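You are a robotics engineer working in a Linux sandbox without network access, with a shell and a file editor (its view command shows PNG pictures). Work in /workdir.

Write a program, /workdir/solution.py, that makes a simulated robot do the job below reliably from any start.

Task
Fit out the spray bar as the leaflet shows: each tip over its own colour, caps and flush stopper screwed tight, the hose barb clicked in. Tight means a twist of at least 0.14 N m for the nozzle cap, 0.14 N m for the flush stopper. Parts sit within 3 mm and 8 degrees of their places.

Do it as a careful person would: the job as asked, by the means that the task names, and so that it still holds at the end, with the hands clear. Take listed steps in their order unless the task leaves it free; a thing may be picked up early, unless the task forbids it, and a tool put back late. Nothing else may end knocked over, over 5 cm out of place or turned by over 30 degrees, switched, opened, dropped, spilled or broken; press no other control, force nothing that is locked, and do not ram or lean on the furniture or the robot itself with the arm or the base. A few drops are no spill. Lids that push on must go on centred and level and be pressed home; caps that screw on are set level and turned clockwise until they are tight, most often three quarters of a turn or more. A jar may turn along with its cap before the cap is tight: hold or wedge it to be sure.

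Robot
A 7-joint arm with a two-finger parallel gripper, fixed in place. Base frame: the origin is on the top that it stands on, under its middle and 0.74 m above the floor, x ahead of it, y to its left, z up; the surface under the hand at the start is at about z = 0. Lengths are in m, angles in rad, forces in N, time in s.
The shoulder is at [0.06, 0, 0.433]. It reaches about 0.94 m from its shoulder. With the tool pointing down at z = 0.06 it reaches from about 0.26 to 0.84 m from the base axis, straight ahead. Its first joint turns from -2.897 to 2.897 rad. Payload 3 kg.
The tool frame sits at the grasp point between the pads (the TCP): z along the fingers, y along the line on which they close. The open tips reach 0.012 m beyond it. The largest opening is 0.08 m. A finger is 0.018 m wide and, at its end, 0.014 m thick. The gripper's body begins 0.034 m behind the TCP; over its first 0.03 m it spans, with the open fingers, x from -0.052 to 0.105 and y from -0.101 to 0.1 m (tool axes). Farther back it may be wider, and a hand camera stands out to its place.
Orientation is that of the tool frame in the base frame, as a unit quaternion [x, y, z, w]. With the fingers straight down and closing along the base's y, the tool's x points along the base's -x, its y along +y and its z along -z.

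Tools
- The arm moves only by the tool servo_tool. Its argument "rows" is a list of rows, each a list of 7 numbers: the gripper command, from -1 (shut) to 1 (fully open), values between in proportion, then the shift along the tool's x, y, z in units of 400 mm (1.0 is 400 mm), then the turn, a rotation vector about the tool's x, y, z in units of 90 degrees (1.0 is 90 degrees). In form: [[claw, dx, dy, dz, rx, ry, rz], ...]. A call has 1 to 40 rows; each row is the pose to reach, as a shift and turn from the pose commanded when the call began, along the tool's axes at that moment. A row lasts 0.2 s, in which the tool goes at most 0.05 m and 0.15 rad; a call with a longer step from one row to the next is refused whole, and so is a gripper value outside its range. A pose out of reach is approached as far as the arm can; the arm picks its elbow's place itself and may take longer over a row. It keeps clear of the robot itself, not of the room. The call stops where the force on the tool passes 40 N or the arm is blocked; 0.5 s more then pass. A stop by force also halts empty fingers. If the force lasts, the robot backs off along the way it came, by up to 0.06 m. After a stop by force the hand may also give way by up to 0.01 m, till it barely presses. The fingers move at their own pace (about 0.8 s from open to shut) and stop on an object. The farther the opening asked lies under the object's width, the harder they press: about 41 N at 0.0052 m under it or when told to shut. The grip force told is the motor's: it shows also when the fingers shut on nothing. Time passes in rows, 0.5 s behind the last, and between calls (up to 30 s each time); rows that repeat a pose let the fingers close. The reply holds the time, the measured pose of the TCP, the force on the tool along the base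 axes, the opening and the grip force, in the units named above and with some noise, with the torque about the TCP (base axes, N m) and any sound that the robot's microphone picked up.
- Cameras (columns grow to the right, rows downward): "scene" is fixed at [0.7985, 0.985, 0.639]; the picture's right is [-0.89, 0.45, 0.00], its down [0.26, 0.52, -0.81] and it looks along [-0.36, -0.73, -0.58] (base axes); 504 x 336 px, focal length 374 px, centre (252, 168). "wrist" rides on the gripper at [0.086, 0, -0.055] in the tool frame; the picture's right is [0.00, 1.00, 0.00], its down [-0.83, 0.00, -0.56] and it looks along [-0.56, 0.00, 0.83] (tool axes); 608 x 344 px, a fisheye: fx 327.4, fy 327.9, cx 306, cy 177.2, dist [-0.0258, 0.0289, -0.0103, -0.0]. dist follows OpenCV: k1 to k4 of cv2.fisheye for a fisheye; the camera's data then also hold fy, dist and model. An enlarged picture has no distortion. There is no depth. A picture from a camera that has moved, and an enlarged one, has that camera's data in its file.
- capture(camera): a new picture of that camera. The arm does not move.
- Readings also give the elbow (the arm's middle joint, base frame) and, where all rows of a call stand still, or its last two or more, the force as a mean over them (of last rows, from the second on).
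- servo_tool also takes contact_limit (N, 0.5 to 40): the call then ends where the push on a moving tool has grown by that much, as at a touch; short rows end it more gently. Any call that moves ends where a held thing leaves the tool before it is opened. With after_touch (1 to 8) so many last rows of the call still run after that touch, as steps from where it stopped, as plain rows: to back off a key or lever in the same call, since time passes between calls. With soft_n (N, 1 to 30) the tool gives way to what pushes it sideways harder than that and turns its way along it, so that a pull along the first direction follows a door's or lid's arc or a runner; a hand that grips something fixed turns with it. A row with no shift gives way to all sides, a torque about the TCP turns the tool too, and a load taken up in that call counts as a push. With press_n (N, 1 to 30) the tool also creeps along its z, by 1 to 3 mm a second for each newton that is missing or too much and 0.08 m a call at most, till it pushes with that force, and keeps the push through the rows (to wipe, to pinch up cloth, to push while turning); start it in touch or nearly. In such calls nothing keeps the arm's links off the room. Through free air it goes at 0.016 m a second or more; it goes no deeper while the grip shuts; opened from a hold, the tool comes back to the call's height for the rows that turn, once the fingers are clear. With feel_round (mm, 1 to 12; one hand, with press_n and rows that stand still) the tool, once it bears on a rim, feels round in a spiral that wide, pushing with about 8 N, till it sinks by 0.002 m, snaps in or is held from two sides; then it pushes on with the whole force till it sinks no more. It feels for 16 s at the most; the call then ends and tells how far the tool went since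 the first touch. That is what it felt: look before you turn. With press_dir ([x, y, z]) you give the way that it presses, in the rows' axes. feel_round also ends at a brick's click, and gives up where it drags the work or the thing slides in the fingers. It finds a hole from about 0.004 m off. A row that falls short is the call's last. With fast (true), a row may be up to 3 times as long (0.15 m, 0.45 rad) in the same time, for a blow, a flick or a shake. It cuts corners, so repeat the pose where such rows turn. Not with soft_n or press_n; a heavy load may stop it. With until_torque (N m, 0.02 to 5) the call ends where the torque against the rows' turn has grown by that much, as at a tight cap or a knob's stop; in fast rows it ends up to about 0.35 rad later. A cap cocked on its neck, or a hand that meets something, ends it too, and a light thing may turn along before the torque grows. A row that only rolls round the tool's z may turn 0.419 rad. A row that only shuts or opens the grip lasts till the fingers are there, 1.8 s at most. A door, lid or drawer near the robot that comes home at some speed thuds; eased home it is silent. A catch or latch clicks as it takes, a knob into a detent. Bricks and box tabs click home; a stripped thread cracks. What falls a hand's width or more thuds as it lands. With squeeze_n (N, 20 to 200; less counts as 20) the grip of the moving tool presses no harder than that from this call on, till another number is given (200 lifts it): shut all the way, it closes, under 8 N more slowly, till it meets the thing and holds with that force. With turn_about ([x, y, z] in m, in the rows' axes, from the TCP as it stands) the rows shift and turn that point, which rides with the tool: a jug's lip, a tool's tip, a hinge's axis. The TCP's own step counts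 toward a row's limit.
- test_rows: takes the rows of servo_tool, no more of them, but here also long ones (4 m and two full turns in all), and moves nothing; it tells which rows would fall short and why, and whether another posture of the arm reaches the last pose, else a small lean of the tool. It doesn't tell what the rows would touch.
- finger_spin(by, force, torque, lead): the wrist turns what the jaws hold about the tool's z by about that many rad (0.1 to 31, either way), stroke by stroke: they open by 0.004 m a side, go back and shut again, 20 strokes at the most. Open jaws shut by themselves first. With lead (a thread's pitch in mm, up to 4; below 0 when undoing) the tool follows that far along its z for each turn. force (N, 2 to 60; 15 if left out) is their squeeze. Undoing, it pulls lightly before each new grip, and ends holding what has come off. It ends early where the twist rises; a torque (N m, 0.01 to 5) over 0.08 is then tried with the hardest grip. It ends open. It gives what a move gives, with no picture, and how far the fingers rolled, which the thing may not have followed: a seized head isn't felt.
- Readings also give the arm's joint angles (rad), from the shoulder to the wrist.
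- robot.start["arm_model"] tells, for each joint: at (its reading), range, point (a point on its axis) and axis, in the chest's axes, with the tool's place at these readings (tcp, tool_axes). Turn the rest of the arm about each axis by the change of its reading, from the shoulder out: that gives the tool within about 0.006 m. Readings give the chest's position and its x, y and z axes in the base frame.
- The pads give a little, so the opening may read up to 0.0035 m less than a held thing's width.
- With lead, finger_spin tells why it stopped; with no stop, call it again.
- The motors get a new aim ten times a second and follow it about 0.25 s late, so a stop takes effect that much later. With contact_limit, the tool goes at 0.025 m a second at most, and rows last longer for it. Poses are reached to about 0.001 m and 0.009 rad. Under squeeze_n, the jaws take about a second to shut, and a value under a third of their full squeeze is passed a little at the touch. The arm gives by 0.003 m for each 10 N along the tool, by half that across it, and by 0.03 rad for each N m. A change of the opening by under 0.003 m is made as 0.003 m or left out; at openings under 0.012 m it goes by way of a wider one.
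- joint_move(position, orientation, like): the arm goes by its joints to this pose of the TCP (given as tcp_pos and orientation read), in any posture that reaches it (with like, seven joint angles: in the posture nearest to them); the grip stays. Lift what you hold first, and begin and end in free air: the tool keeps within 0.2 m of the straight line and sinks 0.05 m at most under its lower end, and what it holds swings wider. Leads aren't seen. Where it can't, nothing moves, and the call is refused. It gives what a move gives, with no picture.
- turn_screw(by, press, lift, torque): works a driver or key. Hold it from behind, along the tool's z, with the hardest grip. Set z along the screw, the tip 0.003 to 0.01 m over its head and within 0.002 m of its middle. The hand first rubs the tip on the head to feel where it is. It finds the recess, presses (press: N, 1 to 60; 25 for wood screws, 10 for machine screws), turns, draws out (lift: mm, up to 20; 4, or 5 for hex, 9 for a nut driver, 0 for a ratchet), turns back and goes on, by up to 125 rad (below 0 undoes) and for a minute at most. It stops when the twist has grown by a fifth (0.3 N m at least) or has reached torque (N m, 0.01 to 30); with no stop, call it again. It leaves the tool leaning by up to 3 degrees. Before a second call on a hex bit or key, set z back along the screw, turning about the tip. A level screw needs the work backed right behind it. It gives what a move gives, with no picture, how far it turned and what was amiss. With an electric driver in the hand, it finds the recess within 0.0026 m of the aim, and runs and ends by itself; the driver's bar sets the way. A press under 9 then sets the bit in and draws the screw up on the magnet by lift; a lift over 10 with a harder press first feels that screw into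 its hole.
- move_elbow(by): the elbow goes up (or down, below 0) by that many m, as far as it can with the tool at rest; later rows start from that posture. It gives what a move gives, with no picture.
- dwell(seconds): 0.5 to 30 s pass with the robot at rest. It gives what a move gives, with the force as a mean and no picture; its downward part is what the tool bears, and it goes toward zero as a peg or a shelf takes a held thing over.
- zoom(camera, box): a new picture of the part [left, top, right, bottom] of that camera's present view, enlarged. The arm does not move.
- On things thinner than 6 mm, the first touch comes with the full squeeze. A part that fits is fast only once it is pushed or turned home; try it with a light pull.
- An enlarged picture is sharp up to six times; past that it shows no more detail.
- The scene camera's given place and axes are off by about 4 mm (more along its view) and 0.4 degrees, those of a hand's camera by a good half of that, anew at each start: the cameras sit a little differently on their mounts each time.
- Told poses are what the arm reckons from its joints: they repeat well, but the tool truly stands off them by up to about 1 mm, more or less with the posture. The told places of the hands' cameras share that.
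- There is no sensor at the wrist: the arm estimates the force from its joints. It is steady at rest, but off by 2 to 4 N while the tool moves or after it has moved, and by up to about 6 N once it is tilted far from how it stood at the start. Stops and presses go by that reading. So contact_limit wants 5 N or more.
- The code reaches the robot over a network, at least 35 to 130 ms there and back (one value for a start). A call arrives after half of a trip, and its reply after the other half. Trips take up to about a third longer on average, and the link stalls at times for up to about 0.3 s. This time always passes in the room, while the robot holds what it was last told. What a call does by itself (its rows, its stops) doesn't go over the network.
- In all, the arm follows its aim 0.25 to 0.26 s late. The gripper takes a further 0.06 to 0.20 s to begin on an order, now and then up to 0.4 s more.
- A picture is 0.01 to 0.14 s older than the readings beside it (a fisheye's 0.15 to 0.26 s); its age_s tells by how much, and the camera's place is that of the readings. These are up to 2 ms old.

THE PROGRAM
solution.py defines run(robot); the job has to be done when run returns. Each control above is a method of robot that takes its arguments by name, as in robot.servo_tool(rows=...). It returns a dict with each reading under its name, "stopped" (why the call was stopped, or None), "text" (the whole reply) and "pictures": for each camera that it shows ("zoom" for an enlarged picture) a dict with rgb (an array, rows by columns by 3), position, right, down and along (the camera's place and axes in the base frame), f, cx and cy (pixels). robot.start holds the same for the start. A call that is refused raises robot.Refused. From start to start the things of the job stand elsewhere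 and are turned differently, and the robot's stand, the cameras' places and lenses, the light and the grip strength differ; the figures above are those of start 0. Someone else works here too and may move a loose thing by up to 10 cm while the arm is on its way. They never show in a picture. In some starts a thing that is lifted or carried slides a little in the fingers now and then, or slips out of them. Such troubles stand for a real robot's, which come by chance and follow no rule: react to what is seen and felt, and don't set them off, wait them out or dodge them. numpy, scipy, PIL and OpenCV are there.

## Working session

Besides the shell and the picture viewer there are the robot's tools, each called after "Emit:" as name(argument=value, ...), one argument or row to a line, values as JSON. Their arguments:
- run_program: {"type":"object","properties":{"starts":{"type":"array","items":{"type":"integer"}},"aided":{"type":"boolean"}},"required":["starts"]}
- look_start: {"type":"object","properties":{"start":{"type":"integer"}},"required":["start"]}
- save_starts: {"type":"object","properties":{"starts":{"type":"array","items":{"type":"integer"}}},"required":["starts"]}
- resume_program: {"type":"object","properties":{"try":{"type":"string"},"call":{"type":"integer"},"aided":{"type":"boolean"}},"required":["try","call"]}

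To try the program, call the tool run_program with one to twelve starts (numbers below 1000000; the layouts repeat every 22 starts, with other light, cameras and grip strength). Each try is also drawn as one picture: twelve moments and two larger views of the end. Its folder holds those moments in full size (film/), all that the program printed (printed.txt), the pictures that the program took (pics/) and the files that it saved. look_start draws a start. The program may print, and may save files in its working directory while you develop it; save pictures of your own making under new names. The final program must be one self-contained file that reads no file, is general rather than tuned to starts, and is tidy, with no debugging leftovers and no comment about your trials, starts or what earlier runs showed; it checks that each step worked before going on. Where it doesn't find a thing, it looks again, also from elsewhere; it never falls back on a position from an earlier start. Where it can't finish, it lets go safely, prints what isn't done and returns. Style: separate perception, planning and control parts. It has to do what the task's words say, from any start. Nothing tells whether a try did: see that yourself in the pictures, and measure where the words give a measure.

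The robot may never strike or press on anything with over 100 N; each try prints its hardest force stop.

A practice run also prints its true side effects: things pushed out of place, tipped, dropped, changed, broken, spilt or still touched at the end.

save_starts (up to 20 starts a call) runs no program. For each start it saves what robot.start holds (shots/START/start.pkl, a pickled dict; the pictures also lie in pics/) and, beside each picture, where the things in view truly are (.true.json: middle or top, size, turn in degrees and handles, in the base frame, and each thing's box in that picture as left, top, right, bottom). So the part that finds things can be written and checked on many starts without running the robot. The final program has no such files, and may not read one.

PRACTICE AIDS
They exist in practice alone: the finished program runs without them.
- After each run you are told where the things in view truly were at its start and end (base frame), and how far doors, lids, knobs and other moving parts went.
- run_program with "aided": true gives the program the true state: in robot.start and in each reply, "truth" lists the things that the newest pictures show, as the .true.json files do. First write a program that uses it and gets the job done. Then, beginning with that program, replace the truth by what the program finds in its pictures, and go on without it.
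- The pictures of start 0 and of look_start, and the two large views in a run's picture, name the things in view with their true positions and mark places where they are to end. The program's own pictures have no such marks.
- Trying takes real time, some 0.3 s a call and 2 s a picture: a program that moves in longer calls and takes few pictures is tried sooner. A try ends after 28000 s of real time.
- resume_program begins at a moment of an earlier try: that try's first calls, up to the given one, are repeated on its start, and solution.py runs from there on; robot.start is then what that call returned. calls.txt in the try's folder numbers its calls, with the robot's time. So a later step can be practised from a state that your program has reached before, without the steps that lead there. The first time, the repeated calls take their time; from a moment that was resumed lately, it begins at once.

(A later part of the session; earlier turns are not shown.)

```bash
cd /workdir && cat src/d_find.py
```

```text
@dataclass(eq=False)
class Bar:
    pose: Pose
    paints: dict             # each nozzle's knob colour

    def mouth(self, port, depth=0.0):
        """The point on a port's axis, so many mm under its rim."""
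        return self.pose.apply(np.array([port.along, 0, port.top - depth]) * MM)

    @property
    def solids(self):
        return [(piece, self.pose) for piece in BAR]

    @property
    def level(self):
        return self.pose.p[2]


def from_above(views, points, image_of, hiding=()):
    """The mean of what the views show at the points, and whether any of them shows it."""
    total, count = 0.0, 0.0
    for view in views:
        seen = (~view.cover(view.fingers + list(hiding), 3)).astype(np.float32)
        pixels = view.project(points)
        total, count = total + sample(image_of(view) * seen, pixels), count + sample(seen, pixels)
    return (total / np.maximum(count, 0.5)).astype(np.float32), count > 0.5


def level_grid(middle, half, cell):
    ticks = np.arange(-round(half / cell), round(half / cell) + 1) * cell
    return middle + np.stack([*np.meshgrid(ticks, ticks), np.zeros((len(ticks),) * 2)], -1)


def find_bar(views):
    """Finds the long dark body with three coloured knobs on one side, to about a centimetre."""
    cell, paints = 4 * MM, [paint for paint in HUES if paint in TIPS]
    grid, local = level_grid(np.array([0, 0, 0.04]), 1.1, cell), level_grid(np.zeros(3), 0.24, cell)
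    dark, _ = from_above(views, grid, lambda v: v.evidence("dark"))
    colour, _ = from_above(views, grid, lambda v: np.max([v.evidence(paint) for paint in paints], axis=0))
    best = (0.0, None)
    for angle in np.radians(np.arange(0, 360, 2)):
        x, y, _ = np.moveaxis(local @ turn(angle * UP), -1, 0)
        body = (np.abs(x) < 0.2) & (np.abs(y) < 0.012)
        beside = (np.abs(x) < 0.235) & (np.abs(np.abs(y) - 0.03) < 0.01) | (np.abs(np.abs(x) - 0.225) < 0.012) & (np.abs(y) < 0.02)
        knobs = np.any([np.hypot(x - p.along * MM, y - KNOB[1]) < 0.007 for p in NOZZLES], axis=0)
        score = (cv2.filter2D(dark, -1, body / body.sum() - beside / beside.sum())
                 + cv2.filter2D(colour, -1, 0.5 * knobs / knobs.sum()))
        _, top, _, (u, v) = cv2.minMaxLoc(score)
        if top > best[0]:
            best = (top, Pose(grid[v, u] * [1, 1, 0], turn(angle * UP)))
    return Bar(best[1], {}) if best[0] > 0.75 else None


def read_knob(views, bar, port):
    patch = level_grid(bar.pose.apply(KNOB + [port.along * MM, 0, 0.008]), 0.008, MM)
    shares = {paint: from_above(views, patch, lambda v: v.evidence(paint))[0].mean() for paint in TIPS}
    paint = max(shares, key=shares.get)
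    return paint if shares[paint] > 0.25 else None


@dataclass(eq=False)
class Sighting:
    """A port's bore as seen from one posture of the arm: its middle in the camera's axes."""
    port: Port
    view: View
    posture: np.ndarray
    place: np.ndarray


def find_bore(view, bar, port, reach):
    """The middle of an empty port's black disc (camera's axes), if that shows within reach of where it should be."""
    middle, circle = bar.mouth(port, CHAMFER), ring(port.bore * MM, 0, 72)
    grid = level_grid(middle, reach + 10 * MM, 0.25 * MM)
    radius = np.linalg.norm(level_grid(np.zeros(3), 9 * MM, 0.25 * MM), axis=-1) / MM - port.bore
    disc, rim = radius < 0, (radius > 0.3) & (radius < 2.5)
    light = np.minimum(sample(view.tone[..., 2], view.project(grid)), -0.9)
    _, contrast, _, (u, v) = cv2.minMaxLoc(cv2.filter2D(light, -1, rim / rim.sum() - disc / disc.sum()))
    middle, scale = grid[v, u], view.scale(middle)
    for span in (1.2 * MM, 0.6 * MM, 0.4 * MM):
        pixels = view.project(middle + circle)
        along = unit(np.roll(pixels, -1, 0) - np.roll(pixels, 1, 0))
        normals = along[:, ::-1] * [1, -1]
        normals *= np.sign(np.sum(normals * (pixels - pixels.mean(0))))
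        offsets, clear = find_edges(view, "bore", pixels, normals, span * scale)
        J = np.column_stack([normals, np.sum(normals * (pixels - pixels.mean(0)), axis=1)]) * clear[:, None]
        move = least_squares(lambda m: J @ m - offsets * clear, np.zeros(3), loss="cauchy", f_scale=0.1 * MM * scale).x
        distance = np.linalg.norm(middle - view.camera.p) / (1 + move[2])
        middle = view.camera.p + distance * view.rays(view.project(middle) + move[:2])
    agreed = np.mean((clear > 0.5) & (np.abs(J @ move - offsets * clear) < 0.25 * MM * scale))
    return view.camera.local(middle) if contrast > 0.2 and agreed > 0.5 else None


def find_pads(view):
    """The pads' edges that a view shows clearly: a point on each (tool's frame), and the plane through it and the camera (its axes)."""
    marks = []
    for side, edge in itertools.product((1, -1), PAD_EDGES):
        points = (np.linspace(*edge, 12) + [0, view.gap / 2, 0]) * [1, side, 1]
        pixels = view.project(view.tool.apply(points))
        normal = side * unit(pixels[-1] - pixels[0])[::-1] * [1, -1]
        scale = view.scale(view.tool.apply(points[5]))
        offsets, clear = find_edges(view, "black", pixels, np.tile(normal, (12, 1)), 1.5 * MM * scale)
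        if view.holds(pixels, 12).all() and clear.mean() > 0.9 and offsets.std() < 0.15 * MM * scale:
            rays = view.rays(pixels[[0, -1]] + np.median(offsets) * normal) @ view.camera.R
            marks.append((points.mean(0), unit(np.cross(*rays))))
    return marks


def calibrate(eye, kinematics, bar, sightings, marks):
    """Finds the camera's true seat on the hand, the errors of the joints' readings and the bar's place, all together.

    Returns these, and how far each sighting disagrees with them.
    """
    def unpack(x):
        return eye.told @ Pose(x[:3], turn(x[3:6])), x[6:13], Bar(Pose(bar.pose.p * [1, 1, 0] + x[13:16], turn(x[16] * UP) @ bar.pose.R), bar.paints)

    def misfit(x):
        mount, offsets, trial = unpack(x)
        errors = [x / spread, [mount.local(point) @ plane / (0.1 * MM) for point, plane in marks]]
        for s, error in zip(sightings, kinematics.errors([s.posture for s in sightings], offsets)):
            place = (error @ s.view.tool @ mount).local(trial.mouth(s.port, CHAMFER))
            errors.append((place[:2] / place[2] - s.place[:2] / s.place[2]) * place[2] / (0.15 * MM))
        return np.concatenate(errors)

    spread = np.concatenate([[2.5 * MM, 2.5 * MM, 4 * MM], [0.004] * 3, [0.001] * 4, [0.002] * 3, [0.05, 0.05, 0.3 * MM, 0.2]])
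    solution = least_squares(misfit, np.zeros(len(spread)), x_scale=spread, loss="soft_l1", f_scale=2.5)
    return *unpack(solution.x), np.linalg.norm(solution.fun[len(spread) + len(marks):].reshape(-1, 2), axis=1) * 0.15 * MM


def find_leaflet(views, bar):
    """The leaflet stands on the table and faces the bar. Finds the pose that covers its paper best."""
    def probes(border):
        across, up = np.meshgrid(np.linspace(-1, 1, 9), np.linspace(0, 1, 5))
        half, side = LEAFLET_WIDTH / 2, np.array([1.0, 0, 0])
        lower = np.linspace(-half + border, half - border, 16)[:, None] * side
        flank = np.linspace(0.1, 0.9, 8)[:, None] * LEAFLET_SLOPE
        inner = [lower + border * unit(LEAFLET_SLOPE)] + [flank + s * (half - border) * side for s in (-1, 1)]
        outer = [lower + [0, border, 0]] + [flank + s * (half + border) * side for s in (-1, 1)]
        return np.vstack(inner + outer), np.repeat([1.0, -1.0], 32)

    def best_of(places, angles, border):
        points, signs = probes(border)
        scores = np.zeros((len(angles), len(places)))
        for view in views:
            vote = (view.evidence("paper") - view.evidence("table")) * ~view.cover(view.fingers)
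            vote = cv2.GaussianBlur(vote, (0, 0), 0.3 * border * view.scale(bar.pose.p))
            for score, angle in zip(scores, angles):
                score += sample(vote, view.project(places[:, None] + points @ turn(angle * UP).T)) @ signs
        a, p = np.unravel_index(np.argmax(scores), scores.shape)
        return scores[a, p], places[p], angles[a]

    places = level_grid(bar.pose.p, 0.45, 0.02).reshape(-1, 3)
    facing = [(places[(bar.pose.p - places) @ flat(angle + np.pi / 2) > 0.05], [angle]) for angle in np.radians(np.arange(0, 360, 8))]
    score, place, angle = max((best_of(*choice, 0.025) for choice in facing), key=lambda found: found[0])
    for step in (6 * MM, 2 * MM):
        score, place, angle = best_of(level_grid(place, 4 * step, step).reshape(-1, 3), angle + 3 * step * np.arange(-4, 5), 3 * MM + step)
    return Pose(place, turn(angle * UP)) if score > 20 else None


def find_rack(views, bar, rack):
    """The pose in which the rack's plate covers a grey patch on the table best, or None.

    If the pictures bear out its drawn place beside the bar, that is the more exact.
    """
    size, pose = np.array(rack.size) * MM / 2, Pose(bar.pose.p + PLATE * UP, bar.pose.R)
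    for reach, cell, border in ((0.5, 3 * MM, 9 * MM), (0.11, 0.5 * MM, 2 * MM)):
        grid = pose.apply(level_grid(np.zeros(3), reach, cell))
        vote, _ = from_above(views, grid, lambda view: 1 - 2 * soft((view.tone[..., 1] + 0.13) / 0.13), STAND + bar.solids)
        beyond = (np.abs(level_grid(np.zeros(3), size.max() + border, cell)[..., :2]) - size).max(-1)
        weights = np.where(np.abs(beyond) < border, -np.clip(2 * beyond / cell, -1, 1), 0)
        _, score, _, (u, v) = cv2.minMaxLoc(cv2.filter2D(vote, -1, weights / np.abs(weights).sum(), borderType=cv2.BORDER_CONSTANT))
        if score < 0.2:
            return None
        pose = Pose(grid[v, u], pose.R)
    seen, drawn = pose.shifted(-PLATE * UP), Pose(bar.pose.apply(np.append(rack.place, 0) * MM), pose.R)
    return drawn if seen.gap_to(drawn)[0] < 4 * MM else seen


def fit_firmly(views, thing, firm, loose, **options):
    """Fits with the firm spread, unless the loose one explains the pictures clearly better."""
    first = fit(views, thing, firm, **options)
    second = fit(views, thing, loose, **options) if first.match < 0.9 else first
    return second if second.match > first.match + 0.08 else first


def crossing(views, points):
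    """Where the views' lines of sight through the points meet, and by how much they miss each other."""
    origins = np.array([view.camera.p for view in views])
    across = np.array([np.eye(3) - np.outer(ray, ray) for ray in unit(np.array(points) - origins)])
    point = np.linalg.solve(across.sum(0) + 1e-3 * np.eye(3), np.einsum("nij,nj->i", across, origins) + 1e-3 * points[0])
    return point, np.linalg.norm(np.einsum("nij,nj->ni", across, point - origins), axis=1).max()


def looming(solids):
    """The solids without the racks, which are so low that parts lie on them and show in front of them."""
    return [(piece, pose) for piece, pose in solids if not any(piece in rack.pieces for rack in RACKS)]


def identify(views, kind, place, others, reach):
    """The likeliest way in which a part of the kind lies within reach of the place."""
    hidden = [view.cover(looming(others), 0.8 * MM * view.scale(place)) for view in views]
    found = []
    for rest in kind.rests:
        guesses = [search(view, kind, resting_poses(kind, rest, place), reach, mask) for view, mask in zip(views, hidden)]
        guess = max(guesses, key=lambda thing: thing.match)
        if guess.match > 0.3:
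            middle, miss = crossing(views, [thing.middle for thing in guesses])
            if miss < 2.5 * MM and min(thing.match for thing in guesses) > 0.3:
                guess = Thing(kind, guess.pose.shifted(middle - guess.middle), guess.match)
            thing = fit_firmly(views, guess, (4 * MM, 4 * MM, 4 * MM, 0.005, 0.005, 0.2), (4 * MM, 4 * MM, 4 * MM, 0.08, 0.08, 0.2), others=others)
            usual = 1.0 if rest == kind.rests[0] else 0.92
            found.append(Thing(kind, thing.pose, np.sqrt(thing.match * guess.match) * usual * marks_agree(views, thing)))
    return max(found, key=lambda thing: thing.match, default=None)


def marks_agree(views, thing):
    """A cap's outline is the same either way up; its closed end shows a small dark hole in a plain face."""
    if thing.kind is not CAP or abs(thing.pose.axis[2]) < 0.8:
        return 1.0
    height = 20 * MM if thing.pose.axis[2] > 0 else 0
    hole, face, rim = (np.mean([np.median(sample(view.tone[..., 2], view.project(thing.pose.apply(ring(radius * MM, height)))))
                                for view in views]) for radius in (5, 9.5, 13.4))
    closed = face - hole > 0.15 and abs(face - rim) < 0.15
    return 1.0 if closed == (height > 0) else 0.7


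def spot(view, kind, level, others):
    """All parts of the kind that a view shows clear of the known solids."""
    hidden = view.cover(looming(others) + view.fingers, 1.5 * MM * view.scale(view.on_level(view.frame / 2, level)) + 1)
    mask = (view.evidence(kind.paint) > 0.5) & ~hidden
    count, labels, stats, middles = cv2.connectedComponentsWithStats(mask.astype(np.uint8))
    things = []
    for label in sorted(range(1, count), key=lambda label: -stats[label, cv2.CC_STAT_AREA]):
        place = view.on_level(middles[label], level + min(kind.centre[2], 0.01)) * [1, 1, 0] + level * UP
        share = stats[label, cv2.CC_STAT_AREA] / (kind.size * view.scale(place)) ** 2
        red, yellow, _ = np.median(view.tone[labels == label], axis=0) if 0.25 < share < 6 else (np.nan,) * 3
        if not 0.25 < share < 6 or (kind.paint in ("brass", "yellow") and (red - 0.1 * yellow > 0.07) != (kind.paint == "brass")):
            continue
        thing = identify([view], kind, place, others, 0.8 * kind.size + 6 * MM)
        if thing and thing.match > 0.4 and all(np.linalg.norm(thing.middle - t.middle) > kind.size for t in things):
            things.append(thing)
    return things


def visible_share(view, thing, others):
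    """How much of a thing's outline the view can show."""
    return len(outline(view, thing, others)[0]) * 0.7 * MM / (4.5 * thing.kind.size)


def is_gone(view, thing, others):
    """Whether the view has a clear sight of a thing's place, and shows none of its paint there."""
    if view.camera.local(thing.middle)[2] < 0.05 or not view.holds(view.project(thing.pose.apply(thing.kind.points))).all():
        return False
    painted = view.cover([(piece, pose) for piece, pose in thing.solids if piece.paint])
    shown = painted & ~view.cover(looming(others) + view.fingers, 2)
    return shown.sum() > 0.5 * painted.sum() and view.evidence(thing.kind.paint)[shown].mean() < 0.1


def paint_agrees(view, thing, others):
    """How well the pixels in a thing's paint agree with those where it should show among the others, within 2 mm."""
    cell = 0.3 * MM * view.scale(thing.middle)
    pixels = view.project(thing.middle) + cell * np.stack(np.meshgrid(*[np.arange(-80, 81)] * 2), -1)
    rays, solids = view.rays(pixels[7:-7, 7:-7]).reshape(-1, 3), thing.solids + list(others) + view.fingers
    entries = np.array([piece.entry(pose.local(view.camera.p), rays @ pose.R) for piece, pose in solids])
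    painted = np.array([piece.paint == thing.kind.paint for piece, _ in solids])
    expected = (painted[entries.argmin(0)] & np.isfinite(entries.min(0))).reshape(147, 147).astype(np.float32)
    seen = (sample(view.evidence(thing.kind.paint), pixels) > 0.5).astype(np.float32)
    both = cv2.matchTemplate(seen, expected, cv2.TM_CCORR).max()
    return both / max(expected.sum() + seen.sum() - both, 1)


def fit_in_hand(view, load):
    """Where a held part truly sits in the fingers, given where it was thought to; it may have slid or swung."""
    axes, thing = view.tool.R, Thing(load.kind, view.tool @ load.pose)
    loose = (0.5 * MM, 0.4 * MM, 2.5 * MM, 0.25, 0.1, 0.05) if load.kind is SEAL else (1.5 * MM, 0.4 * MM, 1.5 * MM, 0.03, 0.1, 0.05)
    best = firm = fit([view], thing, (0.4 * MM, 0.3 * MM, 0.3 * MM, 0.02, 0.008, 0.03), axes, reach=2.5 * MM)
    for tries, (swing, x, z) in enumerate(itertools.product((0, -0.2, 0.2, -0.45, 0.45), (0, -4 * MM, 4 * MM), (0, -4 * MM, 4 * MM))):
        if best.match > (0.72 if tries else 0.9):
            break
        start = thing.pose.turned(swing * axes[:, 1], view.tool.apply([0, 0, 0.006])).shifted(axes @ [x, 0, z])
        other = fit([view], Thing(load.kind, start), loose, axes, reach=2.5 * MM)
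        if other.match > max(best.match + 0.08, min(0.75, firm.match + 0.25)):
            best = other
    return in_hand(best, view.tool) if best.match > 0.5 else load


def in_hand(thing, tool):
    return Thing(thing.kind, tool.inverse() @ thing.pose, thing.match)


def squared(load):
    """A part that lies nearly square to the pads is set quite square by them."""
    axis = load.pose.axis
    if abs(axis[1]) > 0.15:
        return load
    return Thing(load.kind, load.pose.turned(np.cross(axis, unit(axis * [1, 0, 1])), np.array([0, 0, 0.006])))


def seal_shows(view, seal, site):
    """How well the view agrees with a seal lying flat on its strainer, and how well with a bare strainer."""
    strainer = min(site.fitted, key=lambda other: np.linalg.norm(other.middle - seal.middle))
    port = [(piece, pose) for piece, pose in site.bar.solids if np.linalg.norm(pose.apply(piece.points.mean(0)) - seal.middle) < 0.06]
    return [paint_agrees(view, strainer, port + solids) for solids in (seal.solids, [])]


def sits_right(view, thing, site):
    """The part as the view shows it, if it sits level where it should; else None."""
    if thing.kind is SEAL:
        covered, bare = seal_shows(view, thing, site)
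        return thing if covered > max(0.5, bare + 0.1) else None
    seen = fit([view], thing, (0.4 * MM, 0.4 * MM, 2 * MM, 0.03, 0.03, 0.15), others=site.fixtures, reach=2.5 * MM)
    off = seen.pose.p - thing.pose.p
    if seen.match > 0.55 and np.hypot(*off[:2]) < 2 * MM and abs(off[2]) < 2 * MM and angle_between(seen.pose.axis, UP) < 0.1:
        return Thing(thing.kind, Pose(thing.pose.p, turn(heading(seen.pose.R[:, 0]) * UP)), seen.match)
    return None


class Site:
    """What is known of the workplace so far."""

    def __init__(self):
        self.bar, self.leaflet, self.racks = None, None, {}
        self.loose, self.fitted = [], []
        self.misses = []         # the tool's poses in grasps that failed

    @property
    def furniture(self):
        return STAND + self.bar.solids + [(piece, pose) for rack, pose in self.racks.items() for piece in rack.pieces]

    @property
    def fixtures(self):
        """The solids that stay where they are, and may hide a loose part."""
        leaflet = [(LEAFLET, self.leaflet)] if self.leaflet else []
        return self.furniture + leaflet + [solid for thing in self.fitted for solid in thing.solids]

    def floors(self, place, reach):
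        """The heights of the table and of any plate within reach of the place."""
        near = any(np.all(np.abs(pose.local(place)[:2]) < np.array(rack.size) * MM / 2 + reach) for rack, pose in self.racks.items())
        return self.bar.level + np.array([0, PLATE] if near else [0])

    def around(self, thing):
        """The solids near a thing, without its own."""
        near = [other for other in self.loose if other is not thing and np.linalg.norm(other.middle - thing.middle) < 0.1]
        return self.fixtures + [solid for other in near for solid in other.solids]

    @contextlib.contextmanager
    def also(self, thing):
        """Counts a part in for a while that may or may not sit on its port."""
        self.fitted.append(thing)
        try:
            yield
        finally:
            self.fitted.remove(thing)

    def seat(self, kind, port, home=False):
        return Pose(self.bar.mouth(port, port.top - kind.heights[1 + home]), np.eye(3))

    def note(self, thing):
        """Adds a part, in place of those that were seen there before."""
        same = [other for other in self.loose if np.linalg.norm((other.middle - thing.middle)[:2]) < max(other.kind.size, thing.kind.size)]
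        if all(other.kind is thing.kind or other.match < thing.match for other in same):
            self.loose = [other for other in self.loose if other not in same] + [thing]

    def take_in(self, view):
        """Notes the parts that a view shows, and forgets those that it shows to be gone."""
        self.loose = [thing for thing in self.loose if not is_gone(view, thing, self.around(thing))]
        for kind in KINDS:
            for thing in spot(view, kind, self.bar.level + (0.01 if kind is SEAL else 0.002), self.fixtures):
                if thing.match > (0.7 if kind is SEAL else 0.55):
                    self.note(thing)

    def forget(self, thing):
        self.loose = [other for other in self.loose if other is not thing]
```

```bash
cd /workdir && cat src/e_kin.py && sed -n 1,230p src/f_plan.py
```

```text
# ---------------------------------------------------------------------------- planning

def stacked(poses):
    return np.array([pose.p for pose in poses]), np.array([pose.R for pose in poses])


class Kinematics:
    """Forward and inverse kinematics, for many postures at once."""

    def __init__(self, start):
        model = start["arm_model"]
        chest = Pose(np.array(start["chest position"]), np.array(start["chest axes"]).T)
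        self.at = np.array(model["at"])
        self.low, self.high = np.array(model["range"]).T
        self.points = chest.apply(model["point"])
        self.axes = unit(np.array(model["axis"]) @ chest.R.T)
        self.tool = Pose(chest.apply(model["tcp"]), Rotation.from_quat(start["orientation"]).as_matrix())
        self.skew = np.array([np.cross(np.eye(3), a) for a in self.axes])

    def forward(self, q):
        """Tool places, tool axes, and a point on and the way of each joint's axis."""
        q = np.atleast_2d(q) - self.at
        n = len(q)
        R, t = np.tile(np.eye(3), (n, 1, 1)), np.zeros((n, 3))
        points, axes = np.empty((n, 7, 3)), np.empty((n, 7, 3))
        for j, K in enumerate(self.skew):
            points[:, j], axes[:, j] = R @ self.points[j] + t, R @ self.axes[j]
            a = q[:, j, None, None]
            R = R @ (np.eye(3) + np.sin(a) * K + (1 - np.cos(a)) * (K @ K))
            t = points[:, j] - R @ self.points[j]
        return R @ self.tool.p + t, R @ self.tool.R, points, axes

    def inverse(self, poses, seed=None):
        """Postures for the poses, with the elbow high or near the seed, and which of them hold."""
        p, R = stacked(poses)
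        if seed is not None:
            return self._solve(p, R, np.broadcast_to(seed, (len(p), 7)))
        q, ok = self._solve(p, R, self._upright(p, R))
        for swivel in (0.8, -0.8):
            left = np.flatnonzero(~ok)
            if len(left):
                q[left], ok[left] = self._solve(p[left], R[left], self._upright(p[left], R[left]) + swivel * np.array([-0.7, 0, 1, 0, -0.5, 0, 0]))
        return q, ok

    def errors(self, postures, offsets):
        """For each posture, the motion from the told pose of the tool to its true one, given the joints' errors."""
        told, true = (map(Pose, *self.forward(np.add(postures, extra))[:2]) for extra in (0, offsets))
        return [b @ a.inverse() for a, b in zip(told, true)]

    def strain(self, q):
        """How near the postures come to the joints' stops, or to a sideways elbow."""
        slack = np.minimum(q - self.low, self.high - q)
        return np.sum(np.maximum(0, 1 - slack / 0.3) ** 2, axis=-1) + 0.3 * q[..., 2] ** 2

    def _solve(self, p, R, q):
        low, high = self.low + 0.06, self.high - 0.06
        q = np.clip(q, low, high)
        rest = q.copy()
        for step in range(60):
            tp, tR, points, axes = self.forward(q)
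            error = np.hstack([p - tp, 0.3 * rotvec_of(R @ tR.transpose(0, 2, 1))])
            size = np.linalg.norm(error, axis=1)
            if step == 59 or (step > 8 and size.max() < 1e-4):
                break
            J = np.concatenate([np.cross(axes, tp[:, None] - points), 0.3 * axes], 2).transpose(0, 2, 1)
            error *= np.minimum(1, 0.1 / np.maximum(size, 1e-9))[:, None]
            pull = np.zeros_like(q)
            if step < 40:
                pull[:, 2] = 0.3 * (rest[:, 2] - q[:, 2])
                pull += 0.5 * (np.clip(q, low + 0.15, high - 0.15) - q)
            free = np.ones_like(q)
            for _ in range(2):
                Jf = J * free[:, None]
                gain = Jf.transpose(0, 2, 1) @ np.linalg.inv(Jf @ Jf.transpose(0, 2, 1) + 1e-4 * np.eye(6))
                move = pull * free + (gain @ (error[..., None] - Jf @ pull[..., None]))[..., 0]
                free = free * ~(((q <= low) & (move < 0)) | ((q >= high) & (move > 0)))
            q = np.clip(q + np.clip(move, -0.4, 0.4), low, high)
        return q, size < 5e-4

    def _upright(self, p, R):
        wrist = p - 0.207 * R[:, :, 2] - self.points[0]
        swing = np.arctan2(wrist[:, 1], wrist[:, 0])
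        out = np.clip((np.hypot(wrist[:, 0], wrist[:, 1]) - 0.25) / 0.5, 0, 1)
        yaw = np.arctan2(-R[:, 1, 0], -R[:, 0, 0])
        middle = (self.low[6] + self.high[6]) / 2
        zero = np.zeros(len(p))
        return np.stack([swing, 1.3 * out - 0.2, zero, 2.85 - 1.9 * out, zero, 0.4 + 0.6 * out,
                         middle + wrap(swing - yaw - middle)], 1)


FINGER_SKIN = skin(FINGER, 6 * MM)
HAND_SKIN = np.vstack([skin(piece, 17 * MM) for piece in HAND])
WRIST_BALLS = np.array([[0, 0, -130, 47], [0, -60, -135, 35], [0, 0, -170, 52], [0, 0, -210, 56], [0, 0, -250, 52]]) * MM
FAR = 0.03


def hand_balls(gap, load=None):
    """The hand at that opening, and what it holds, as balls in the tool's frame: x, y, z and radius."""
    finger = FINGER_SKIN + [0, gap / 2, 0]
    parts = [(finger, 0), (finger * [1, -1, 1], 0), (HAND_SKIN, 3 * MM)]
    if load is not None:
        parts.append((load.pose.apply(load.kind.points[::4]), 0))
    return np.vstack([np.column_stack([points, np.full(len(points), radius)]) for points, radius in parts] + [WRIST_BALLS])


class Room:
    """What the hand and the arm have to keep clear of: the table at its level, and solids with their padding."""

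    def __init__(self, level, solids, padded=()):
        self.level, self.lumps = level, []
        for (piece, pose), padding in [(s, 0.0) for s in (BERTH, *solids)] + [(s, 0.012) for s in padded]:
            points, normals = pose.apply(piece.points), piece.planes[:, :3] @ pose.R.T
            self.lumps.append((points.min(0) - padding, points.max(0) + padding,
                               normals, piece.planes[:, 3] - normals @ pose.p - padding))

    def distance(self, points, radii, berth=True):
        """The least gap between the solids and each row of balls, up to FAR."""
        gaps = np.full(points.shape[:2], FAR)
        reach = radii + FAR
        low, high = (points - reach[:, None]).min(1), (points + reach[:, None]).max(1)
        for lump_low, lump_high, normals, offsets in self.lumps[0 if berth else 1:]:
            rows = np.flatnonzero(np.all((high > lump_low) & (low < lump_high), axis=1))
            row, ball = np.nonzero(points[rows, :, 2] - reach < lump_high[2])
            near = points[rows[row], ball]
            keep = np.all((near + reach[ball, None] > lump_low) & (near - reach[ball, None] < lump_high), axis=1)
            at = rows[row[keep]], ball[keep]
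            gaps[at] = np.minimum(gaps[at], (near[keep] @ normals.T + offsets).max(1) - radii[at[1]])
        return gaps.min(1)

    def hand_gaps(self, p, R, balls):
        """For each tool pose: the gap to the solids and the gap to the table."""
        points = p[:, None] + balls[:, :3] @ R.transpose(0, 2, 1)
        return self.distance(points, balls[:, 3]), (points[..., 2] - balls[:, 3]).min(1) - self.level

    def arm_gaps(self, points, axes):
        """For each posture: the gap between the wrist or forearm and anything else."""
        wrist, elbow, side = points[:, 5], points[:, 3], axes[:, 5]
        balls = np.stack([wrist + share * (elbow - wrist) + s * side for share in (0, 0.2, 0.45) for s in (-0.07, 0, 0.07)], 1)
        radii = np.full(balls.shape[1], 0.06)
        return np.minimum(self.distance(balls, radii, berth=False), (balls[..., 2] - radii).min(1) - self.level)

    def in_sight(self, origin, targets):
        """The share of the targets that no solid hides from the origin."""
        points = origin + np.linspace(0.15, 0.985, 60)[:, None] * (np.atleast_2d(targets) - origin)[:, None]
        return float(np.mean(self.distance(points, np.zeros(60), berth=False) > 0))


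@dataclass(eq=False)
class Way:
    """A way in from free air to a working pose, in straight stretches."""
    poses: list              # the first lies in free air, the last is the working pose
    gap: float               # the fingers' opening on the way
    cost: float
    note: object = None
    posture: np.ndarray = None

    def steps(self, length=8 * MM):
        counts = [int(np.ceil(a.gap_to(b)[0] / length)) for a, b in zip(self.poses, self.poses[1:])]
        return [Pose(a.p + k / n * (b.p - a.p), b.R) for a, b, n in zip(self.poses, self.poses[1:], counts)
                for k in range(n)] + self.poses[-1:]


def crowding(gaps, wanted=8 * MM):
    return 3 * np.maximum(0, 1 - gaps / wanted) ** 2


def within_finger(x, z):
    """How far a point lies within the finger's outline, as seen along the line on which it closes."""
    return np.minimum(np.minimum(0.009 - np.abs(x), 0.012 - z), (0.0188 - np.abs(x) - z) / np.sqrt(2))


def pad_seat(hold, axis, up, height):
    """Where on the pads (x, z of the tool) a hold's middle should lie, and how firm that is (0 to 1).

    axis and up are the part's axis and the vertical in the tool's axes; height is the hold's above the floor.
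    """
    middle, length = np.mean(hold.span) * MM, np.ptp(hold.span) * MM
    seats = np.stack(np.meshgrid(np.arange(-9, 9.1, 0.5), [0], np.arange(-3, 12.1, 0.5)), -1).reshape(-1, 3) * MM
    tips = FINGER.points[FINGER.points[:, 2] > -0.01] * [1, 0, 1]
    along, above = (tips[None] - seats[:, None]) @ axis + middle, (tips[None] - seats[:, None]) @ up + height
    allowed = (along.min(1) >= hold.lowest * MM) & (above.min(1) > 0.8 * MM)
    line = seats[:, None] + np.linspace(-0.5, 0.5, 7)[:, None] * length * axis
    inside = np.minimum(within_finger(line[..., 0], line[..., 2]), line[..., 2] + 0.005)
    firmness = np.clip(inside / (3 * MM), 0, 1).mean(1) * allowed
    best = np.argmax(firmness - np.linalg.norm(seats - [0, 0, 0.006], axis=1))
    return seats[best], firmness[best]


def closing_lines(thing, hold):
    """The level directions along which the pads may close on a part, each with a cost."""
    axis = thing.pose.axis
    if hold.across:
        spin, leeway = hold.across
        offsets = np.arange(-leeway, leeway + 1, 8)
        lines = [(thing.pose.R @ flat(np.radians(spin + offset)), 0.6 * (offset / max(leeway, 1)) ** 2) for offset in offsets]
    elif abs(axis[2]) > 0.9:
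        lines = [(flat(angle), 0.0) for angle in np.radians(np.arange(0, 180, 10))]
    else:
        lines = [(unit(np.cross(axis, UP)), 0.0)]
    return [(sign * flat(heading(line)), cost + 10 * line[2] ** 2) for line, cost in lines if abs(line[2]) < 0.35 for sign in (1, -1)]


def grasp_poses(thing):
    """Every tool pose that takes the part by one of its holds, with the width held and a cost."""
    standing = thing.standing
    pitches = (0, -12, -24, -36, -46, 12, 24) if standing else range(-48, 31, 6)
    lean = 4 if thing.kind is SEAL and not thing.perched else 20
    seats = {}
    for rank, hold in enumerate(thing.kind.holds):
        middle = thing.pose.apply(UP * np.mean(hold.span) * MM)
        height = middle[2] - thing.floor + (0.008 if thing.perched else 0)
        for (line, extra), pitch in itertools.product(closing_lines(thing, hold), pitches):
            R = tool_axes(heading(line) - np.pi / 2, np.radians(pitch))
            key = rank, *np.round(thing.pose.axis @ R, 1), pitch
            if key not in seats:
                seats[key] = pad_seat(hold, thing.pose.axis @ R, R[2], height)
            seat, firmness = seats[key]
            if firmness > 0.15:
                cost = extra + 2 * rank + 2.5 * (1 - firmness) + (abs(pitch) / lean if standing else (pitch / 50) ** 2)
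                yield Pose(middle - R @ seat, R), hold.width * MM, cost


def pinch_poses(thing):
    """Tool poses that pinch the part anywhere between two opposite bulges, with the width held and a cost."""
    points = thing.pose.apply(thing.kind.skin)
    first = heading(thing.pose.R[:, 0] if thing.standing else thing.pose.axis)
    for yaw, pitch in itertools.product(first + np.radians(np.arange(0, 360, 10)), (0, -16, -32, -46, 14, 28)):
        R = tool_axes(yaw, np.radians(pitch))
        tips = thing.floor - (FINGER.points @ R[2]).min()
        places = np.array([thing.middle * [1, 1, 0] + ahead * MM * flat(yaw) + (tips + above * MM) * UP
                           for ahead in np.arange(-22.5, 23, 2.5) for above in (1, 4, 7, 11)])
        x, y, z = np.moveaxis((points @ R)[None] - (places @ R)[:, None], -1, 0)
        depth = within_finger(x, z)
        reach, contact, firmness = [], [], []
        for side in (y, -y):
            reach.append(np.where(depth > -0.8 * MM, side, -np.inf).max(1))
            touching = (side > reach[-1][:, None] - 0.5 * MM) & (depth > 0) & (z > -0.005)
            firmness.append(np.where(touching, depth, 0).max(1))
            contact.append([np.sum(c * touching, 1) / np.maximum(touching.sum(1), 1) for c in (x, z)])
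        firmness, width = np.minimum(*firmness), np.maximum(reach[0] + reach[1], MM)
        askew = np.linalg.norm(np.subtract(*contact), axis=0) / width
        costs = 8 * askew + 2.5 * np.maximum(0, 1 - firmness / (5 * MM)) + abs(pitch) / 40
        for k in np.flatnonzero((firmness > 1.8 * MM) & (askew < 0.35) & (width > 4.5 * MM)):
            yield Pose(places[k] + R[:, 1] * (reach[0][k] - reach[1][k]) / 2, R), round(width[k] / MM) * MM, costs[k]


def restings(load):
    """Axes in which a held part can be let go so that it lies still, the hand leaning no more than it can; the best first."""
    kind, pitches = load.kind, np.radians(np.arange(-48, 33, 2))
    choices = np.array([tool_axes(0, pitch) for pitch in pitches]) @ load.pose.R
    spins = np.array([turn(spin * UP) for spin in np.radians(np.arange(0, 360, 180 if kind.winged else 4))])
    found = []
    for rest in kind.rests:
        misfits = np.arccos(np.clip(choices[:, 2] @ (spins @ kind.rest_axes(rest)[2]).T, -1, 1)).min(1)
        k = np.argmin(misfits + 0.05 * np.abs(pitches))
        found.append((max(misfits[k], 0.35), rest[0] == 180, abs(pitches[k]), k))
    return [choices[k] for misfit, *_, k in sorted(found) if misfit == min(found)[0]]


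def lifting_poses(thing):
    """Tool poses that take the part in any way. One that lies upside down is best taken so that it can be laid on its side."""
    stuck = {}
    for pose, width, cost in itertools.chain(grasp_poses(thing), pinch_poses(thing)):
        key = pose.R.tobytes()
        if key not in stuck:
            stuck[key] = thing.pose.axis[2] < -0.8 and restings(in_hand(thing, pose))[0][2, 2] < -0.8
        yield pose, width, cost + 10 * stuck[key]


class Planner:
    """Chooses viewpoints, grasps, placings and routes in a room."""

    def __init__(self, kinematics, room, posture, misses):
        self.kinematics, self.room, self.posture, self.misses = kinematics, room, posture, misses

    def sift(self, ways, load=None, least=1.2 * MM):
        """Yields those of the ways that the arm can go, roughly the cheapest first."""
        for gap in {way.gap for way in ways}:
            group, balls = [way for way in ways if way.gap == gap], hand_balls(gap)
            poses = list({way.poses[-1]: None for way in group})
            gaps, heights = self.room.hand_gaps(*stacked(poses), balls)
            costs = dict(itertools.compress(zip(poses, crowding(gaps)), (gaps > least) & (heights > 0)))
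            for way in group:
                way.cost += costs.get(way.poses[-1], np.inf)
        ways, served = sorted((way for way in ways if way.cost < np.inf), key=lambda way: way.cost), set()
        while ways := [way for way in ways if way.poses[-1] not in served]:
            batch, ways = ways[:40], ways[40:]
            inner, reached = self.kinematics.inverse([way.poses[-1] for way in batch])
            outer, entered = self.kinematics.inverse([way.poses[0] for way in batch], inner)
            gaps = np.minimum(*(self.room.arm_gaps(*self.kinematics.forward(q)[2:]) for q in (inner, outer)))
            costs = (np.maximum(self.kinematics.strain(inner), self.kinematics.strain(outer)) + crowding(gaps, 0.02)
                     + 0.12 * np.abs(outer - self.posture).max(1) + 0.5 * np.abs(outer - inner).max(1))
            for way, posture, cost in zip(batch, outer, costs):
                way.posture, way.cost = posture, way.cost + cost
            for way in sorted(itertools.compress(batch, reached & entered & (gaps > 0)), key=lambda way: way.cost):
                if way.poses[-1] not in served and self._free(way, load(way) if load else None, least):
                    served.add(way.poses[-1])
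                    yield way
            served.update(way.poses[-1] for way in itertools.compress(batch, ~reached))

    def _free(self, way, load, least):
        p, R = stacked(way.steps())
        gaps = self.room.hand_gaps(p, R, hand_balls(way.gap))[0]
        if load is not None:
            points = p[:, None] + load.pose.apply(load.kind.points[::2]) @ R.transpose(0, 2, 1)
            carried = self.room.distance(points, np.zeros(points.shape[1]))
            if carried.min() < min(carried[-1] - 0.5 * MM, least):
                return False
        return gaps.min() > least and gaps[0] > 6 * MM

    def viewpoints(self, eye, target, distance, tilt, gap, unlike=(), aside=0.0, rolls=(0,), leeway=25):
        """Poses that show the target about tilt degrees off the vertical, from other sides than the rays in unlike.

        The target comes aside degrees under the picture's middle; the camera is rolled by one of the rolls.
        """
        way = eye.told.R @ [0, np.sin(np.radians(aside)), np.cos(np.radians(aside))]
        slant = np.degrees(angle_between(way, UP))
        probes = target + np.vstack([ring(8 * MM, 0, 6), [0, 0, 0]]) + 3 * MM * UP
```

```bash
cd /workdir && sed -n 231,420p src/f_plan.py
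```

```text
        ways = []
        for yaw, more, farther, roll in itertools.product(range(0, 360, 20), (0, -0.5, 0.5, 1, 1.6), (1, 0.8, 1.3), rolls):
            R = tool_axes(np.radians(yaw), np.radians(tilt + more * leeway - slant)) @ turn(np.radians(roll) * way)
            ray = R @ way
            camera = target - farther * distance * ray
            cost = abs(more) + 3 * abs(np.log(farther)) + sum(3 * max(0, 1 - angle_between(ray, other) / 0.8) for other in unlike)
            ways.append(Way([Pose(camera - R @ eye.told.p, R)], gap, cost, camera))
        for way in ways:
            way.cost += np.inf if way.poses[0].p[2] < self.room.level + 0.06 else 0
        found = itertools.islice(self.sift(ways, least=0.015), 30)
        return sorted(found, key=lambda way: way.cost + 5 * (1 - self.room.in_sight(way.note, probes)))

    def grasps(self, thing, poses):
        """Ways to the poses, with the width held as their note: from above, along the fingers or low from the side."""
        ways = []
        for pose, width, cost in poses:
            cost += self._distrust(pose)
            side = unit(np.cross(pose.R[:, 1], UP))
            tracks = [([0.06 * UP], 0), ([0.06 * UP - 0.035 * pose.axis, -0.035 * pose.axis], 0.6)]
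            tracks += [([0.06 * UP + s * side, 0.003 * UP + s * side, 0.002 * UP], 1.2) for s in (-0.035, 0.035)]
            for (play, narrow), (track, awkward) in itertools.product(((12 * MM, 0), (5 * MM, 0.8)), tracks):
                ways.append(Way([pose.shifted(shift) for shift in track] + [pose], width + play, cost + narrow + awkward, width))
        return self.sift(ways, lambda way: in_hand(thing, way.poses[-1]))

    def _distrust(self, pose):
        """A cost for poses like those that have failed."""
        return sum(4 * (pose.R[:, 1] @ miss.R[:, 1]) ** 8 * max(0, 1 - angle_between(pose.axis, miss.axis) / 0.6)
                   for miss in self.misses if np.linalg.norm(pose.p - miss.p) < 0.015)

    def placings(self, load, width, seat, step=15, drop=7 * MM):
        """Ways that set the held part down in the seat's pose, turned about the vertical as suits the arm.

        Where the fingers can't go all the way down, the way ends a little higher and the part is to drop.
        """
        middle = seat.apply(load.kind.centre)
        goals = [seat.turned(spin * UP, middle) for spin in np.radians(np.arange(0, 360, step))]
        poses = [goal @ load.pose.inverse() for goal in goals]
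        (p, R), rises = stacked(poses), np.arange(0, drop + 0.1 * MM, 0.5 * MM)
        clear = np.array([np.minimum(*self.room.hand_gaps(p + rise * UP, R, hand_balls(width))) > 0.6 * MM for rise in rises])
        ways = [Way([pose.shifted((rise + 0.045) * UP), pose.shifted(rise * UP)], width + 8 * MM,
                    100 * rise + angle_between(pose.axis, -UP) ** 2, goal)
                for pose, goal, rise, possible in zip(poses, goals, rises[clear.argmax(0)], clear.any(0)) if possible]
        return self.sift(ways, least=0.3 * MM)

    def transfers(self, thing, seat):
        """Yields the grasps from which a part can be brought to its seat, roughly the cheapest first."""
        grasps, placings = itertools.islice(self.grasps(thing, grasp_poses(thing)), 64), {}
        while batch := list(itertools.islice(grasps, 8)):
            for grasp in batch:
                load = in_hand(thing, grasp.poses[-1])
                key = grasp.note, *np.round(load.pose.axis, 1)
                if key not in placings:
                    placings[key] = next(self.placings(load, grasp.note, seat), None)
                grasp.cost += placings[key].cost if placings[key] else np.inf
            yield from sorted((grasp for grasp in batch if grasp.cost < np.inf), key=lambda grasp: grasp.cost)

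    def stagings(self, load, width, places, seat):
        """Yields ways to lay the held part down at one of the places: first those from which it can go on to the seat."""
        spare = []
        for place, R in itertools.product(places, restings(load)):
            for way in itertools.islice(self.placings(load, width, load.kind.resting(place, R), 45, 14 * MM), 4):
                if len(spare) < 24 and not next(self.transfers(Thing(load.kind, way.note), seat), None):
                    spare.append(way)
                elif len(spare) < 24:
                    yield way
        yield from spare

    def drags(self, thing):
        """Ways to press the shut fingertips on a part and draw it along the table into the open."""
        points, ways = thing.pose.apply(thing.kind.skin), []
        top = points[points[:, 2] > points[:, 2].max() - 1.5 * MM]
        spot = np.append(top[:, :2].mean(0), top[:, 2].max())
        pulls = [0.055 * flat(angle) for angle in np.radians(np.arange(0, 360, 15))]
        gaps = [self.room.distance(points + np.linspace(0, 1, 12)[:, None, None] * pull, np.zeros(len(points))) for pull in pulls]
        costs = [crowding(gap, FAR).mean() if gap.min() > min(gap[0] - 0.5 * MM, MM) else np.inf for gap in gaps]
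        for k, yaw, pitch, ahead in itertools.product(np.argsort(costs)[:4], range(0, 360, 15), (0, -15, 15, -30), (0, 4, 8)):
            R = tool_axes(np.radians(yaw), np.radians(pitch))
            tips = FINGER.points * [1, 0, 1] @ R.T
            touch = Pose(spot + ahead * MM * unit(pulls[k]) - tips[tips[:, 2] < tips[:, 2].min() + 0.1 * MM].mean(0), R)
            track = pulls[k] + 0.05 * UP, pulls[k] + 3 * MM * UP, 3 * MM * UP
            ways.append(Way([*map(touch.shifted, track), touch], 0, costs[k] + abs(pitch) / 8 + ahead / 6 + self._distrust(touch)))
        return self.sift(ways)

    def route(self, goal, gap, load=None):
        """Postures that lead to the goal posture along straight, free lines of the joints; None if there are none."""
        balls, ends = hand_balls(gap, load), np.array([self.posture, goal])
        end_gaps, end_heights = self._posture_gaps(ends, balls)

        def free(postures):
            away = np.abs(postures[:, None] - ends).max(2)
            gaps, heights = self._posture_gaps(postures, balls)
            return ((gaps >= np.minimum(0.012, (end_gaps - 1.5 * MM + 0.03 * away).min(1)))
                    & (heights >= np.minimum(0.04, (end_heights - 2 * MM + 0.03 * away).min(1))))

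        nodes, known = ends, {}
        for more in (lambda: ends[:0], lambda: self._stopovers(ends), lambda: self._detours(ends)):
            more = more()
            nodes = np.vstack([nodes, more[free(more)] if len(more) else more])
            if chain := self._search(nodes, free, known):
                return [leg for a, b in zip(chain, chain[1:]) for leg in self._legs(nodes[a], nodes[b])]
        return None

    def _search(self, nodes, free, known):
        """The shortest chain of free lines from the first node to the second. Lines are tested only as needed."""
        lengths = np.abs(nodes[:, None] - nodes).max(2) + 0.8
        while len(known) < 150:
            for (a, b), passable in known.items():
                lengths[a, b] = lengths[a, b] if passable else np.inf
            before = dijkstra(lengths, indices=0, return_predecessors=True)[1]
            if before[1] < 0:
                break
            chain = [1]
            while chain[0]:
                chain.insert(0, before[chain[0]])
            for a, b in zip(chain, chain[1:]):
                if (a, b) not in known:
                    known[a, b] = free(np.linspace(nodes[a], nodes[b], int((lengths[a, b] - 0.8) / 0.03) + 4)).all()
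                if not known[a, b]:
                    break
            else:
                return chain
        return None

    def _detours(self, ends):
        """Postures strewn about the ends and between them."""
        chance = np.random.default_rng(0)
        shares = np.clip(chance.uniform(-0.5, 1.5, (120, 1)), 0, 1)
        postures = ends[0] + shares * (ends[1] - ends[0]) + chance.normal([0, -0.2, 0, -0.2, 0, 0, 0], 0.3, (120, 7))
        return np.clip(postures, self.kinematics.low + 0.1, self.kinematics.high - 0.1)

    def _stopovers(self, ends):
        """Postures over either end, and upright ones between and beside them."""
        p, R = self.kinematics.forward(ends)[:2]
        lifted = [(Pose(p[k] + rise * UP, R[k]), ends[k]) for k in (0, 1) for rise in (0.05, 0.12, 0.24)]
        for share, height in itertools.product((0, 0.33, 0.67, 1), (0.2, 0.38)):
            seed = ends[0] + share * (ends[1] - ends[0])
            place, axes = (x[0] for x in self.kinematics.forward(seed)[:2])
            for reach in (np.clip(np.hypot(*place[:2]), 0.36, 0.7), 0.42):
                lifted.append((Pose(reach * flat(heading(place)) + height * UP, tool_axes(heading(np.cross(axes[:, 1], UP)))), seed))
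        q, ok = self.kinematics.inverse([pose for pose, _ in lifted], np.array([seed for _, seed in lifted]))
        return q[ok]

    def _posture_gaps(self, q, balls):
        p, R, points, axes = self.kinematics.forward(q)
        gaps, heights = self.room.hand_gaps(p, R, balls)
        return np.minimum(gaps, self.room.arm_gaps(points, axes)), heights

    def _legs(self, a, b):
        """Cuts a line of the joints into legs on which the tool goes fairly straight."""
        p = self.kinematics.forward(np.linspace(a, b, 20))[0]
        if np.linalg.norm(p - np.linspace(p[0], p[-1], len(p)), axis=1).max() < 0.14 and p[:, 2].min() > min(p[[0, -1], 2]) - 0.03:
            return [b]
        return self._legs(a, (a + b) / 2) + self._legs((a + b) / 2, b)


def room_of(site, without=None):
    """The room as far as it is known. Before the bar is found, anything may stand about up to 0.29 m high."""
    if site.bar is None:
        return Room(0.29, STAND)
    things = [thing for thing in site.loose + site.fitted if thing is not without]
    padded = [(piece, site.bar.pose) for piece in BEYOND] + ([(LEAFLET, site.leaflet)] if site.leaflet else [])
    return Room(site.bar.level, site.furniture + [solid for thing in things for solid in thing.solids], padded)


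def free_places(site, views, near):
    """Places on bare table, within easy reach and well clear of everything, the handiest first."""
    grid = level_grid(site.bar.pose.p, 0.5, 0.005)
    bare, seen = from_above(views, grid, lambda view: view.evidence("table"))
    room = ndimage.distance_transform_edt(seen & (bare > 0.5)) * 0.005
    places, room = grid[::4, ::4].reshape(-1, 3), room[::4, ::4].ravel()
    x, y, _ = site.bar.pose.local(places).T
    apart = np.min([np.linalg.norm(places - thing.middle, axis=1) for thing in site.loose] + [np.full(len(places), 0.13)], axis=0)
    costs = (np.linalg.norm(places - near, axis=1) + 3 * np.maximum(0, np.abs(np.hypot(*places[:, :2].T) - 0.52) - 0.1)
             + 8 * np.maximum(0, 0.14 - np.hypot(np.maximum(0, np.abs(x) - 0.2), y)) + 3 * (0.13 - apart)
             + 8 * np.maximum(0, 0.06 - room) + 2 * np.maximum(0, -y - 0.05))
    return places[[k for k in np.argsort(costs) if room[k] > 0.03 and apart[k] > 0.05]]
```

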